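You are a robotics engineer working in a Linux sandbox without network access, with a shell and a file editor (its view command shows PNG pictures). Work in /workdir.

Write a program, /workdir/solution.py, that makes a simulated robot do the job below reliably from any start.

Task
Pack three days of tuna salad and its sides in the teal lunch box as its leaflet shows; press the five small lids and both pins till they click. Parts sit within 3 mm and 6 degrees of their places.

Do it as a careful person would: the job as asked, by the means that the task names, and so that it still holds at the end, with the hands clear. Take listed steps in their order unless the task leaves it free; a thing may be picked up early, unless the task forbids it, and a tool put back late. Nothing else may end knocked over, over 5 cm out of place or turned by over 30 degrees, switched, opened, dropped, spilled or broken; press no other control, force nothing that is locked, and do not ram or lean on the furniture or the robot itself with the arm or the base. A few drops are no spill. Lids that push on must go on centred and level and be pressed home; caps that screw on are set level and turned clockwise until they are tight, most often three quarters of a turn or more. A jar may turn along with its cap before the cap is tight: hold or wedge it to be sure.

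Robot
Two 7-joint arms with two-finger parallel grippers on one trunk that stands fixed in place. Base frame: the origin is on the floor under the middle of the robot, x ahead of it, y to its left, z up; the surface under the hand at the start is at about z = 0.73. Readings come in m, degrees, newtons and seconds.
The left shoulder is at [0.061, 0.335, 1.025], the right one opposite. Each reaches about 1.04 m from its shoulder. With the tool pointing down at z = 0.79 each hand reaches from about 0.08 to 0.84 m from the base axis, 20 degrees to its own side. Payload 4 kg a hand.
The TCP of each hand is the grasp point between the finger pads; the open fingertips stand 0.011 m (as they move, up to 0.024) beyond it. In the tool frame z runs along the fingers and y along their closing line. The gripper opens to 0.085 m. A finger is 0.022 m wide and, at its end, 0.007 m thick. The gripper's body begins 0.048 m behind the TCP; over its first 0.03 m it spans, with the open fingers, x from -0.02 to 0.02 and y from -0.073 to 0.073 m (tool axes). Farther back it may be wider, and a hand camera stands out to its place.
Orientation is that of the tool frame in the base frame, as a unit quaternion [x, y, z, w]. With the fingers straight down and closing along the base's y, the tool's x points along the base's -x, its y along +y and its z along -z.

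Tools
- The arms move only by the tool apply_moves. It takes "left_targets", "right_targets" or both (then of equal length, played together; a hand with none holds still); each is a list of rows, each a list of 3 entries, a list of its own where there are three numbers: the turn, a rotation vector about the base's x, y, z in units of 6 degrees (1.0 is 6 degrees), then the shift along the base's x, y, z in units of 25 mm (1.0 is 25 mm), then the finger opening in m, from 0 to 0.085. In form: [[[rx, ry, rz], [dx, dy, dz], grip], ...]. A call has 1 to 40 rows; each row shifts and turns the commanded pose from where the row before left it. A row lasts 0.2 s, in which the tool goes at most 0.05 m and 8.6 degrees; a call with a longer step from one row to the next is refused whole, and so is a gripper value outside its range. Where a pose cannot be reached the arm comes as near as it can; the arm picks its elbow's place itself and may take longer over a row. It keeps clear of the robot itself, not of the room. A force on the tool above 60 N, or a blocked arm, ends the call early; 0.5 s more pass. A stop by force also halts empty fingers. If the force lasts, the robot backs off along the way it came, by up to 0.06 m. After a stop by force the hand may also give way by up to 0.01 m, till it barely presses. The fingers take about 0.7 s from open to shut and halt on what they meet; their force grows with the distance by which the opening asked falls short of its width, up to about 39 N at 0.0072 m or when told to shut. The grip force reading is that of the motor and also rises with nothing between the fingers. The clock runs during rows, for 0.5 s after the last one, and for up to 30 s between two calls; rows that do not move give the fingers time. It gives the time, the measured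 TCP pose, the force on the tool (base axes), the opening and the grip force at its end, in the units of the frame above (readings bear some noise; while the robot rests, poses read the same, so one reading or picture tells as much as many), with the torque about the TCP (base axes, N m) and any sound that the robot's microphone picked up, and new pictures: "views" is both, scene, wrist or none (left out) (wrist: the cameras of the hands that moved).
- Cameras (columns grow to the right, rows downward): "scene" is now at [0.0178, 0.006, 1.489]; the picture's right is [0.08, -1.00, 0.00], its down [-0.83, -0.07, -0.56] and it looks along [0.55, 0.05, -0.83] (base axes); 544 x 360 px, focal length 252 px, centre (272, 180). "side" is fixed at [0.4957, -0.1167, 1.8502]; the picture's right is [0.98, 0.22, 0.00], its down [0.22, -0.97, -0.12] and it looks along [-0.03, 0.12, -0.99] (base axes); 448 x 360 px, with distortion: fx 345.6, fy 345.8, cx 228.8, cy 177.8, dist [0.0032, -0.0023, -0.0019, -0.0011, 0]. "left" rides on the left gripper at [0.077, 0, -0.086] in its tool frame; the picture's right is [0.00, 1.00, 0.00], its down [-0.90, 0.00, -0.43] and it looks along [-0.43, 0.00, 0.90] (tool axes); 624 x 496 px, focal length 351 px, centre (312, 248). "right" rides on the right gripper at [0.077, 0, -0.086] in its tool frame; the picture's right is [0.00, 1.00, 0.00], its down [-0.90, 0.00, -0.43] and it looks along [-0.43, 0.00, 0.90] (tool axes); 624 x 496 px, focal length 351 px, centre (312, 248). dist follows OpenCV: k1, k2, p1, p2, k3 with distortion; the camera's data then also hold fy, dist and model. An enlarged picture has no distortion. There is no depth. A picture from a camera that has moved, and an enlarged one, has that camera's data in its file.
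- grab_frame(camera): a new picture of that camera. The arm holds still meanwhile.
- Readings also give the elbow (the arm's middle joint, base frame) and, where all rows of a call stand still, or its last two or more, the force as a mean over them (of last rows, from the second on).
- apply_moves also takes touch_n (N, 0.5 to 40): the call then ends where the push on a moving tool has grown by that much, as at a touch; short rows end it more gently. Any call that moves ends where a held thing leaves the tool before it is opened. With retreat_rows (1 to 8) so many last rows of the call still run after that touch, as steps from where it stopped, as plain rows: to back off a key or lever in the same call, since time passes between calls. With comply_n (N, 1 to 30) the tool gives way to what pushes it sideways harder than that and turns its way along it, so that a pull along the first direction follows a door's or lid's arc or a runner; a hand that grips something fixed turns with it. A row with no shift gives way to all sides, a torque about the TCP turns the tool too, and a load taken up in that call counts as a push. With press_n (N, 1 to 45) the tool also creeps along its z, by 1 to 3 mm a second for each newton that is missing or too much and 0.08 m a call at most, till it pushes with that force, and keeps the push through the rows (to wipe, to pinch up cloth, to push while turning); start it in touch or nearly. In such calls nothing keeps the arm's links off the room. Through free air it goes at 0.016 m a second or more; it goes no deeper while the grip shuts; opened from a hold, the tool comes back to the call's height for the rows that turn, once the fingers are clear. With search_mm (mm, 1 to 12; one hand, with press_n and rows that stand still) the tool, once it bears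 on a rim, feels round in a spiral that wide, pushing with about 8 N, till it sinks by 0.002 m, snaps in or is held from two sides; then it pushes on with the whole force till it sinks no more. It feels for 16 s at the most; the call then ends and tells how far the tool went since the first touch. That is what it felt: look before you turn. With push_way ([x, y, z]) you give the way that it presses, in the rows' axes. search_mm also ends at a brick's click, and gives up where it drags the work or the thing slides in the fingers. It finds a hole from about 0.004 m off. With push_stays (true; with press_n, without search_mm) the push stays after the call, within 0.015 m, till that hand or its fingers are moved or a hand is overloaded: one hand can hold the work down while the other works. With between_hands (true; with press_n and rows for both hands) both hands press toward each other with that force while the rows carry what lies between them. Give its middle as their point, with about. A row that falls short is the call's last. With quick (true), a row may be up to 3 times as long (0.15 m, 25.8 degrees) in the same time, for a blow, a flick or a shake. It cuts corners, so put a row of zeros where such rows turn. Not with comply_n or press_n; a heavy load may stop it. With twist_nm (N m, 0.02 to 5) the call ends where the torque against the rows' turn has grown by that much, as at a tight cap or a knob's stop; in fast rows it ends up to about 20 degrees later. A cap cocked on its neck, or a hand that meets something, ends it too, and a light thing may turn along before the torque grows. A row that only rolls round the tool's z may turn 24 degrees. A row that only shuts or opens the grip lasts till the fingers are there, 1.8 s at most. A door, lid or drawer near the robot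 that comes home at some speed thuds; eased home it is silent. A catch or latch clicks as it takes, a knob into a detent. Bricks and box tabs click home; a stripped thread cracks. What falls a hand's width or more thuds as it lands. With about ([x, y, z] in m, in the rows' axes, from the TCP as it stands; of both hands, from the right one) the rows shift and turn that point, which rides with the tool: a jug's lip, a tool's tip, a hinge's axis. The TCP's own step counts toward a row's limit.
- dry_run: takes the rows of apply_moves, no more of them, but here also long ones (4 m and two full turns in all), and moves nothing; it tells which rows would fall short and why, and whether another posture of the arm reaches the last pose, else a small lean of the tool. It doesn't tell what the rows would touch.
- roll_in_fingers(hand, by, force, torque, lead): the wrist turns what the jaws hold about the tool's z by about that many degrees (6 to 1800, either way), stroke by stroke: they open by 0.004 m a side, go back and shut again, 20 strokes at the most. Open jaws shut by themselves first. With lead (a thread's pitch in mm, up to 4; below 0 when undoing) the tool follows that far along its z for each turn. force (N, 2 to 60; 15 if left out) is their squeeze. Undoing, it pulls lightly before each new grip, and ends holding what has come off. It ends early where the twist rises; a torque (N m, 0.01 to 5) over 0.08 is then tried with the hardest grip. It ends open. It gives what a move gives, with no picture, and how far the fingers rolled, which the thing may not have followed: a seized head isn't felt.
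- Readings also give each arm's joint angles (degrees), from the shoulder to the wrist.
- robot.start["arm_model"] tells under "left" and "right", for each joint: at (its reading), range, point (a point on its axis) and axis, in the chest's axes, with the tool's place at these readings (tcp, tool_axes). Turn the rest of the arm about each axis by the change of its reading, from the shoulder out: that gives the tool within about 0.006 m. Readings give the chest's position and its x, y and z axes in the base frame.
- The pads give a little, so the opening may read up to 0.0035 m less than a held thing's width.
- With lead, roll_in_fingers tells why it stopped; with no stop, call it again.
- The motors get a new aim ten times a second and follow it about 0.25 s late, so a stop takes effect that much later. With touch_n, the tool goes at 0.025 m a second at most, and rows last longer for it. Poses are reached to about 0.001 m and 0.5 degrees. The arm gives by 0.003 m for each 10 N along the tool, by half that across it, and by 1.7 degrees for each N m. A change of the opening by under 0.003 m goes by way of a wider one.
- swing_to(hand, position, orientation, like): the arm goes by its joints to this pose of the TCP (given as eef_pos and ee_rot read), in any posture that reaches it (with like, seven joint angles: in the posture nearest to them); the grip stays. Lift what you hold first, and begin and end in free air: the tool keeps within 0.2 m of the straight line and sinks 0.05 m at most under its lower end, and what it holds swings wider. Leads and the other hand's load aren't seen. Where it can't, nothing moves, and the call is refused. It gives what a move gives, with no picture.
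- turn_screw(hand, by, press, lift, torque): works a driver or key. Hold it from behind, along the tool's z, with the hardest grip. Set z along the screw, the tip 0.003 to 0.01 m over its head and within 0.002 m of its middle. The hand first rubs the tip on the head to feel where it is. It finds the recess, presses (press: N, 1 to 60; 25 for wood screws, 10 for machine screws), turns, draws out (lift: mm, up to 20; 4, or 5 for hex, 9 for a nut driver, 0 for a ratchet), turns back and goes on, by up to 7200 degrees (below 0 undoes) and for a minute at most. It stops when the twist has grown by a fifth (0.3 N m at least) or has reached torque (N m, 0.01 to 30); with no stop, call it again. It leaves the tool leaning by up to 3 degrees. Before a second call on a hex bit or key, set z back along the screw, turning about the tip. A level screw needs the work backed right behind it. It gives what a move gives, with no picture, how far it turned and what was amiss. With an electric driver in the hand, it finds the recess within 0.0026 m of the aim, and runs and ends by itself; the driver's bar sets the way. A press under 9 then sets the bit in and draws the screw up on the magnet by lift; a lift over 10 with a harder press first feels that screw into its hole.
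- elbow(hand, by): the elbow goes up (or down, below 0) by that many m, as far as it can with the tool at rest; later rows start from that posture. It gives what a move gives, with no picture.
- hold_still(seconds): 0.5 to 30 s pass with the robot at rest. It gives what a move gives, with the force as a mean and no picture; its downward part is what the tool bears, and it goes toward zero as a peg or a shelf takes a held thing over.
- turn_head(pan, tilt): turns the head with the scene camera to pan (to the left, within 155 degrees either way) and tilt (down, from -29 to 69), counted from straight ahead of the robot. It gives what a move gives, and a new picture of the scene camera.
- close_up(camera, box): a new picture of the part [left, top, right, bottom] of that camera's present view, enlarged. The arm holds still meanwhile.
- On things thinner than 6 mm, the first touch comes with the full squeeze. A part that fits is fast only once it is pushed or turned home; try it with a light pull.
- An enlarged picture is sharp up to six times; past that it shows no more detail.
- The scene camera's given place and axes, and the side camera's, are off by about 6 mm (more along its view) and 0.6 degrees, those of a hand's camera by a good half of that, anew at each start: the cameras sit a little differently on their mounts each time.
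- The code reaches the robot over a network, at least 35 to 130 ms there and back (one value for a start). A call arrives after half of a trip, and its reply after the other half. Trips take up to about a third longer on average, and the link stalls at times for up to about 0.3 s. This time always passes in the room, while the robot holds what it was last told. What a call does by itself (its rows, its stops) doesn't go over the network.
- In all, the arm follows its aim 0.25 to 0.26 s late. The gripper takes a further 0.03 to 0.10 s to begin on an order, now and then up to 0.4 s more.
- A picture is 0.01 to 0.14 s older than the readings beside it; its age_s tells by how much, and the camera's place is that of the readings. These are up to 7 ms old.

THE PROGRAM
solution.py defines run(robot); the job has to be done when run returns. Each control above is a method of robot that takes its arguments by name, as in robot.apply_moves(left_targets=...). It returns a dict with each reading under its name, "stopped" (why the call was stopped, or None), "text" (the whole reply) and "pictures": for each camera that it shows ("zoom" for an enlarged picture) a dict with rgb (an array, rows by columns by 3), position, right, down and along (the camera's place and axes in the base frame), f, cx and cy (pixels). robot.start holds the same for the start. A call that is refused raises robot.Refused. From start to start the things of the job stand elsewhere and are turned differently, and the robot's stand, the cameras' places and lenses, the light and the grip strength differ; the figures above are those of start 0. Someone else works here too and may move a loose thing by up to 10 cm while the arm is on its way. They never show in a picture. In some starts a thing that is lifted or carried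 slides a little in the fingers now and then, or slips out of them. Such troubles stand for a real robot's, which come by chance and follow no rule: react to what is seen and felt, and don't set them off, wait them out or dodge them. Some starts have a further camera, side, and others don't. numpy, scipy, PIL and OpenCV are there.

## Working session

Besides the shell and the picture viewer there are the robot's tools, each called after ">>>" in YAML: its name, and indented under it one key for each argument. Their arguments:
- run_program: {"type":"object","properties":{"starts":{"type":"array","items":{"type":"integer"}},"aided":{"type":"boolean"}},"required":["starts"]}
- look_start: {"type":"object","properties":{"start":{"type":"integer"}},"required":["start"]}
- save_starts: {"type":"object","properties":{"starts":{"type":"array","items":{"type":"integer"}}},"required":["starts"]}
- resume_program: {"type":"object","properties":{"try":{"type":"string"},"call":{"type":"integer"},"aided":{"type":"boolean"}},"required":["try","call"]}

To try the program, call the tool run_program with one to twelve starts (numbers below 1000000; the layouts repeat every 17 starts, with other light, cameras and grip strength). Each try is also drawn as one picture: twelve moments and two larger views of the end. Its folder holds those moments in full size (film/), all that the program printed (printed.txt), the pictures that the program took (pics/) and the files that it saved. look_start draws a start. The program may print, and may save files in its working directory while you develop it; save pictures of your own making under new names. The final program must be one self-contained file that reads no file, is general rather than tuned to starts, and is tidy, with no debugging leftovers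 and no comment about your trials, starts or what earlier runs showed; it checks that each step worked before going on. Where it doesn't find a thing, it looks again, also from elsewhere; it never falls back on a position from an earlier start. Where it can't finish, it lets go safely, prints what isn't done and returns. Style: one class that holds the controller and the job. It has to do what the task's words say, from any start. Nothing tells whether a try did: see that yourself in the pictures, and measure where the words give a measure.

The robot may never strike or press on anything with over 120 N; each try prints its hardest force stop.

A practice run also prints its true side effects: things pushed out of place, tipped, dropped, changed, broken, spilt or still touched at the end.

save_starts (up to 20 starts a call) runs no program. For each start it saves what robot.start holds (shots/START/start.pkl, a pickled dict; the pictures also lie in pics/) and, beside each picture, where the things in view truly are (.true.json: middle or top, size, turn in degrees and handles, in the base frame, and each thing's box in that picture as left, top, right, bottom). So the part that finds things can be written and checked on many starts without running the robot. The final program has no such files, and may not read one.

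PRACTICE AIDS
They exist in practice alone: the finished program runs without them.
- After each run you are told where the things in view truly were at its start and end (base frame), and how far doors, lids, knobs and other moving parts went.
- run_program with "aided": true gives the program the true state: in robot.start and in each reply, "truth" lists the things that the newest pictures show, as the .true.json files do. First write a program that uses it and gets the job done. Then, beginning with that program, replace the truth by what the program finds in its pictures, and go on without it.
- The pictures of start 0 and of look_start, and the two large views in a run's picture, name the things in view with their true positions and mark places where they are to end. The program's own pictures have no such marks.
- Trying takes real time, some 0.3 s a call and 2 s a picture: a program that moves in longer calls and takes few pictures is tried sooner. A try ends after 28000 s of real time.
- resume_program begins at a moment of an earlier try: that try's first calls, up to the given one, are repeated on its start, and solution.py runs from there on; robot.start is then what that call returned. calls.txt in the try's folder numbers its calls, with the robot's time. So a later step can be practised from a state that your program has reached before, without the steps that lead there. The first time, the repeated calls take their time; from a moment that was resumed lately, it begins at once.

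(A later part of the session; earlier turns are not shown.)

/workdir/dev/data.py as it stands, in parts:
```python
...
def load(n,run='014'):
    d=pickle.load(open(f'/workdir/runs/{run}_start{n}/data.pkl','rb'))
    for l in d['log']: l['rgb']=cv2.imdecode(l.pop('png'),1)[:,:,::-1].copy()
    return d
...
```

View /tmp/a.png

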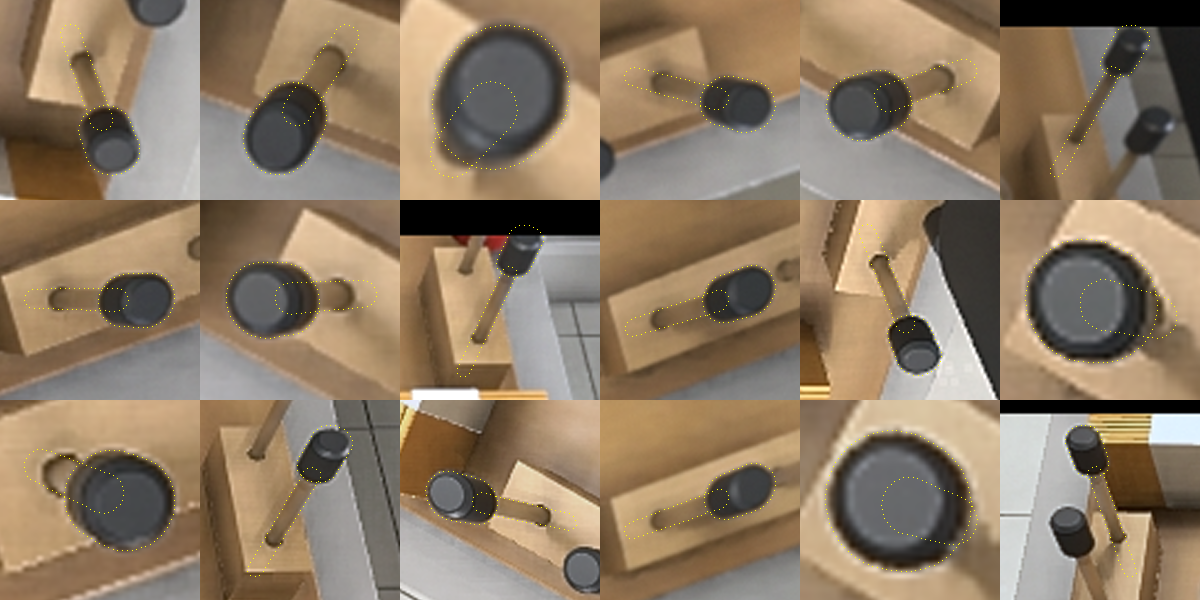

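View /tmp/b.png

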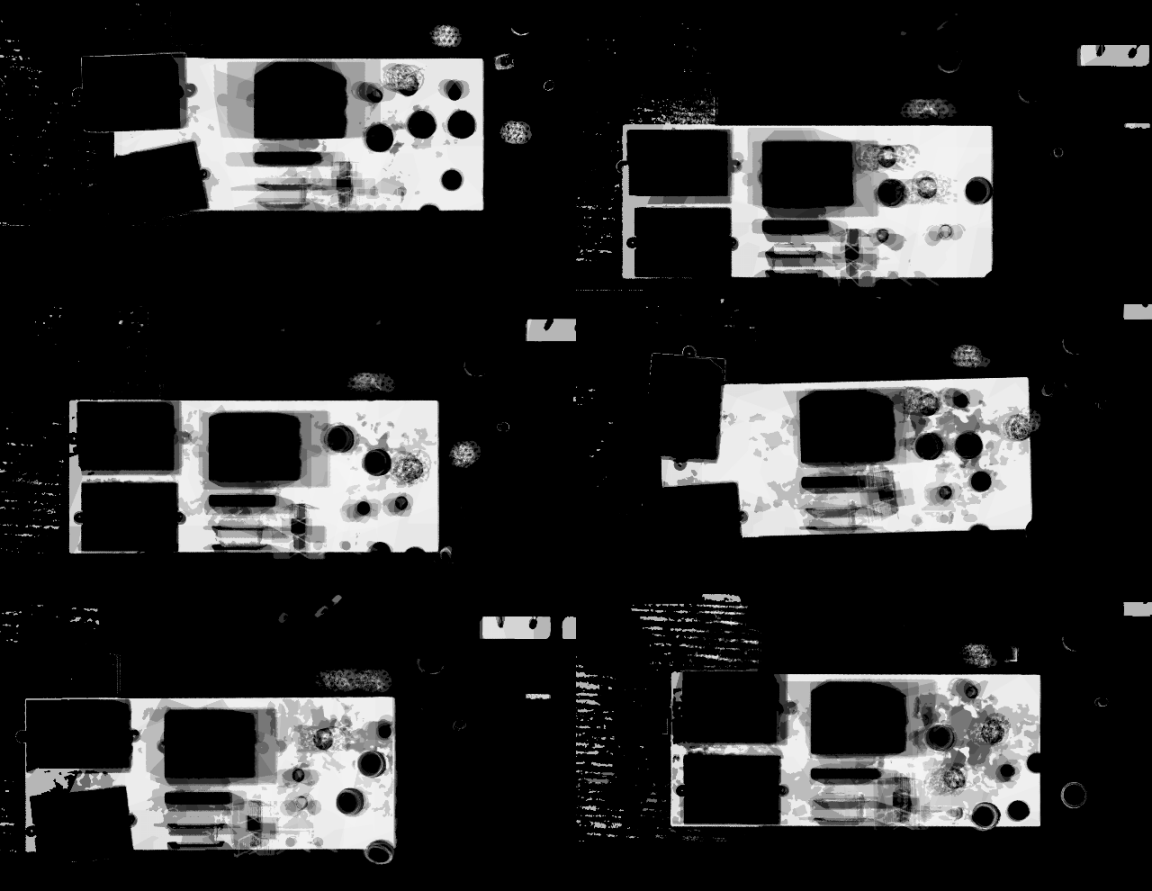

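>>> look_start:
  start: 2

```text
time: 0.0
left_eef_pos: [0.4486, 0.1024, 1.0693]
left_ee_rot: [-0.001, 1.0, 0.0, 0.001]
left_force: [0.0, 0.5, 0.0]
left_torque: [-0.01, 0.03, 0.01]
left_width: 0.0849
left_finger_force: 0.0
left_joint angles: [13.0, 21.4, -26.0, 77.9, 9.3, 82.7, 141.3]
left_elbow: [0.2073, 0.3006, 1.4178]
right_eef_pos: [0.4844, -0.2468, 0.9985]
right_ee_rot: [0.0, 1.0, 0.0, 0.0]
right_force: [0.8, 0.1, -0.2]
right_torque: [0.0, -0.03, -0.02]
right_width: 0.0848
right_finger_force: 0.1
right_joint angles: [-30.4, 35.2, -68.8, 90.5, 33.4, 77.5, 137.7]
right_elbow: [0.2594, -0.4556, 1.371]
chest position: [-0.0, 0.0002, 1.0249]
chest axes: [[1.0, 0.0004, 0.0], [-0.0004, 1.0, 0.0], [0.0, 0.0, 1.0]]
head pan, tilt: [10.1, 56.8]
pictures: runs/015_start2/pics/000_scene.png, runs/015_start2/pics/000_right.png, runs/015_start2/pics/000_left.png, runs/015_start2/pics/000_side.png
```

View /workdir/runs/015_start2/pics/000_left.png

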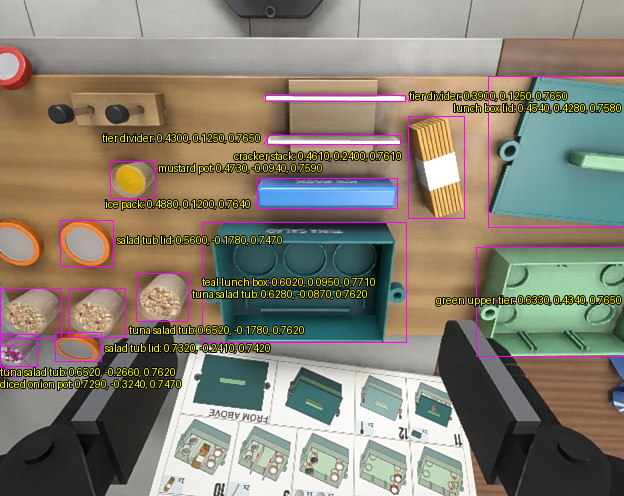

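```bash
cd /workdir; ls runs/015_start2 runs/015_start2/pics; python3 - <<'E'
import json
d=json.load(open('/workdir/shots/2/pics/000_scene.true.json'))
d=d if isinstance(d,list) else d
print(str(d)[:2500])
E
```

```text
runs/015_start2:
pics

runs/015_start2/pics:
000_left.json
000_left.png
000_right.json
000_right.png
000_scene.json
000_scene.png
000_side.json
000_side.png
{'time_s': 0.0, 'things': [{'name': 'teal lunch box', 'centre': [0.602, 0.095, 0.771], 'size': [0.239, 0.14, 0.058], 'yaw': -90.0, 'tilt': 0, 'foot_top_z': [0.742, 0.8], 'box': [246, 129, 315, 177]}, {'name': 'ice pack', 'centre': [0.488, 0.12, 0.764], 'size': [0.15, 0.024, 0.044], 'yaw': -90.0, 'tilt': 0, 'foot_top_z': [0.742, 0.786], 'box': [244, 169, 290, 188]}, {'name': 'tuna salad tub', 'centre': [0.628, -0.087, 0.762], 'size': [0.054, 0.054, 0.041], 'yaw': -102.0, 'tilt': 0, 'foot_top_z': [0.742, 0.783], 'box': [324, 146, 340, 164]}, {'name': 'tuna salad tub', 'centre': [0.652, -0.178, 0.762], 'size': [0.054, 0.054, 0.041], 'yaw': -90.0, 'tilt': 0, 'foot_top_z': [0.742, 0.783], 'box': [350, 144, 368, 163]}, {'name': 'tuna salad tub', 'centre': [0.652, -0.266, 0.762], 'size': [0.054, 0.054, 0.041], 'yaw': -90.0, 'tilt': 0, 'foot_top_z': [0.742, 0.783], 'box': [375, 148, 394, 166]}, {'name': 'green upper tier', 'centre': [0.633, 0.434, 0.765], 'size': [0.239, 0.14, 0.047], 'yaw': 91.0, 'tilt': 0, 'foot_top_z': [0.742, 0.789], 'box': [156, 113, 223, 155]}, {'name': 'tier divider', 'centre': [0.39, 0.125, 0.765], 'size': [0.003, 0.133, 0.039], 'yaw': 0.0, 'tilt': 0, 'foot_top_z': [0.746, 0.785], 'box': [237, 197, 280, 211]}, {'name': 'tier divider', 'centre': [0.43, 0.125, 0.765], 'size': [0.003, 0.133, 0.039], 'yaw': 0.0, 'tilt': 0, 'foot_top_z': [0.746, 0.785], 'box': [241, 186, 282, 200]}, {'name':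 'mayonnaise pot', 'centre': [0.593, -0.378, 0.747], 'size': [0.036, 0.036, 0.034], 'yaw': 56.0, 'tilt': 0, 'foot_top_z': [0.73, 0.764], 'box': [410, 172, 424, 185]}, {'name': 'mustard pot', 'centre': [0.473, -0.094, 0.759], 'size': [0.036, 0.036, 0.034], 'yaw': -116.0, 'tilt': 0, 'foot_top_z': [0.742, 0.776], 'box': [326, 186, 338, 200]}, {'name': 'diced celery pot', 'centre': [0.491, -0.364, 0.747], 'size': [0.036, 0.036, 0.034], 'yaw': 172.0, 'tilt': 0, 'foot_top_z': [0.73, 0.764], 'box': [409, 197, 423, 210]}, {'name': 'diced onion pot', 'centre': [0.729, -0.324, 0.747], 'size': [0.036, 0.036, 0.034], 'yaw': 87.0, 'tilt': 0, 'foot_top_z': [0.73, 0.764], 'box': [395, 142, 404, 152]}, {'name': 'cracker stack', 'centre': [0.461, 0.24, 0.761], 'size': [0.032, 0.1, 0.037], 'yaw': -70.0, 'tilt': 0, 'foot_top_z': [0.742, 0.779], 'box': [223, 165, 236, 197]}, {'name': 'lunch box lid', 'centre': [0.454, 0.428, 0.758], 'size': [0.239, 0.148, 0.033], 'yaw': -96.0, 'tilt': 0, 'foot_top_z': [0.742, 0.775], 'box': [137, 152, 213, 202]}, {'name': 'salad tub lid', 'cent
```

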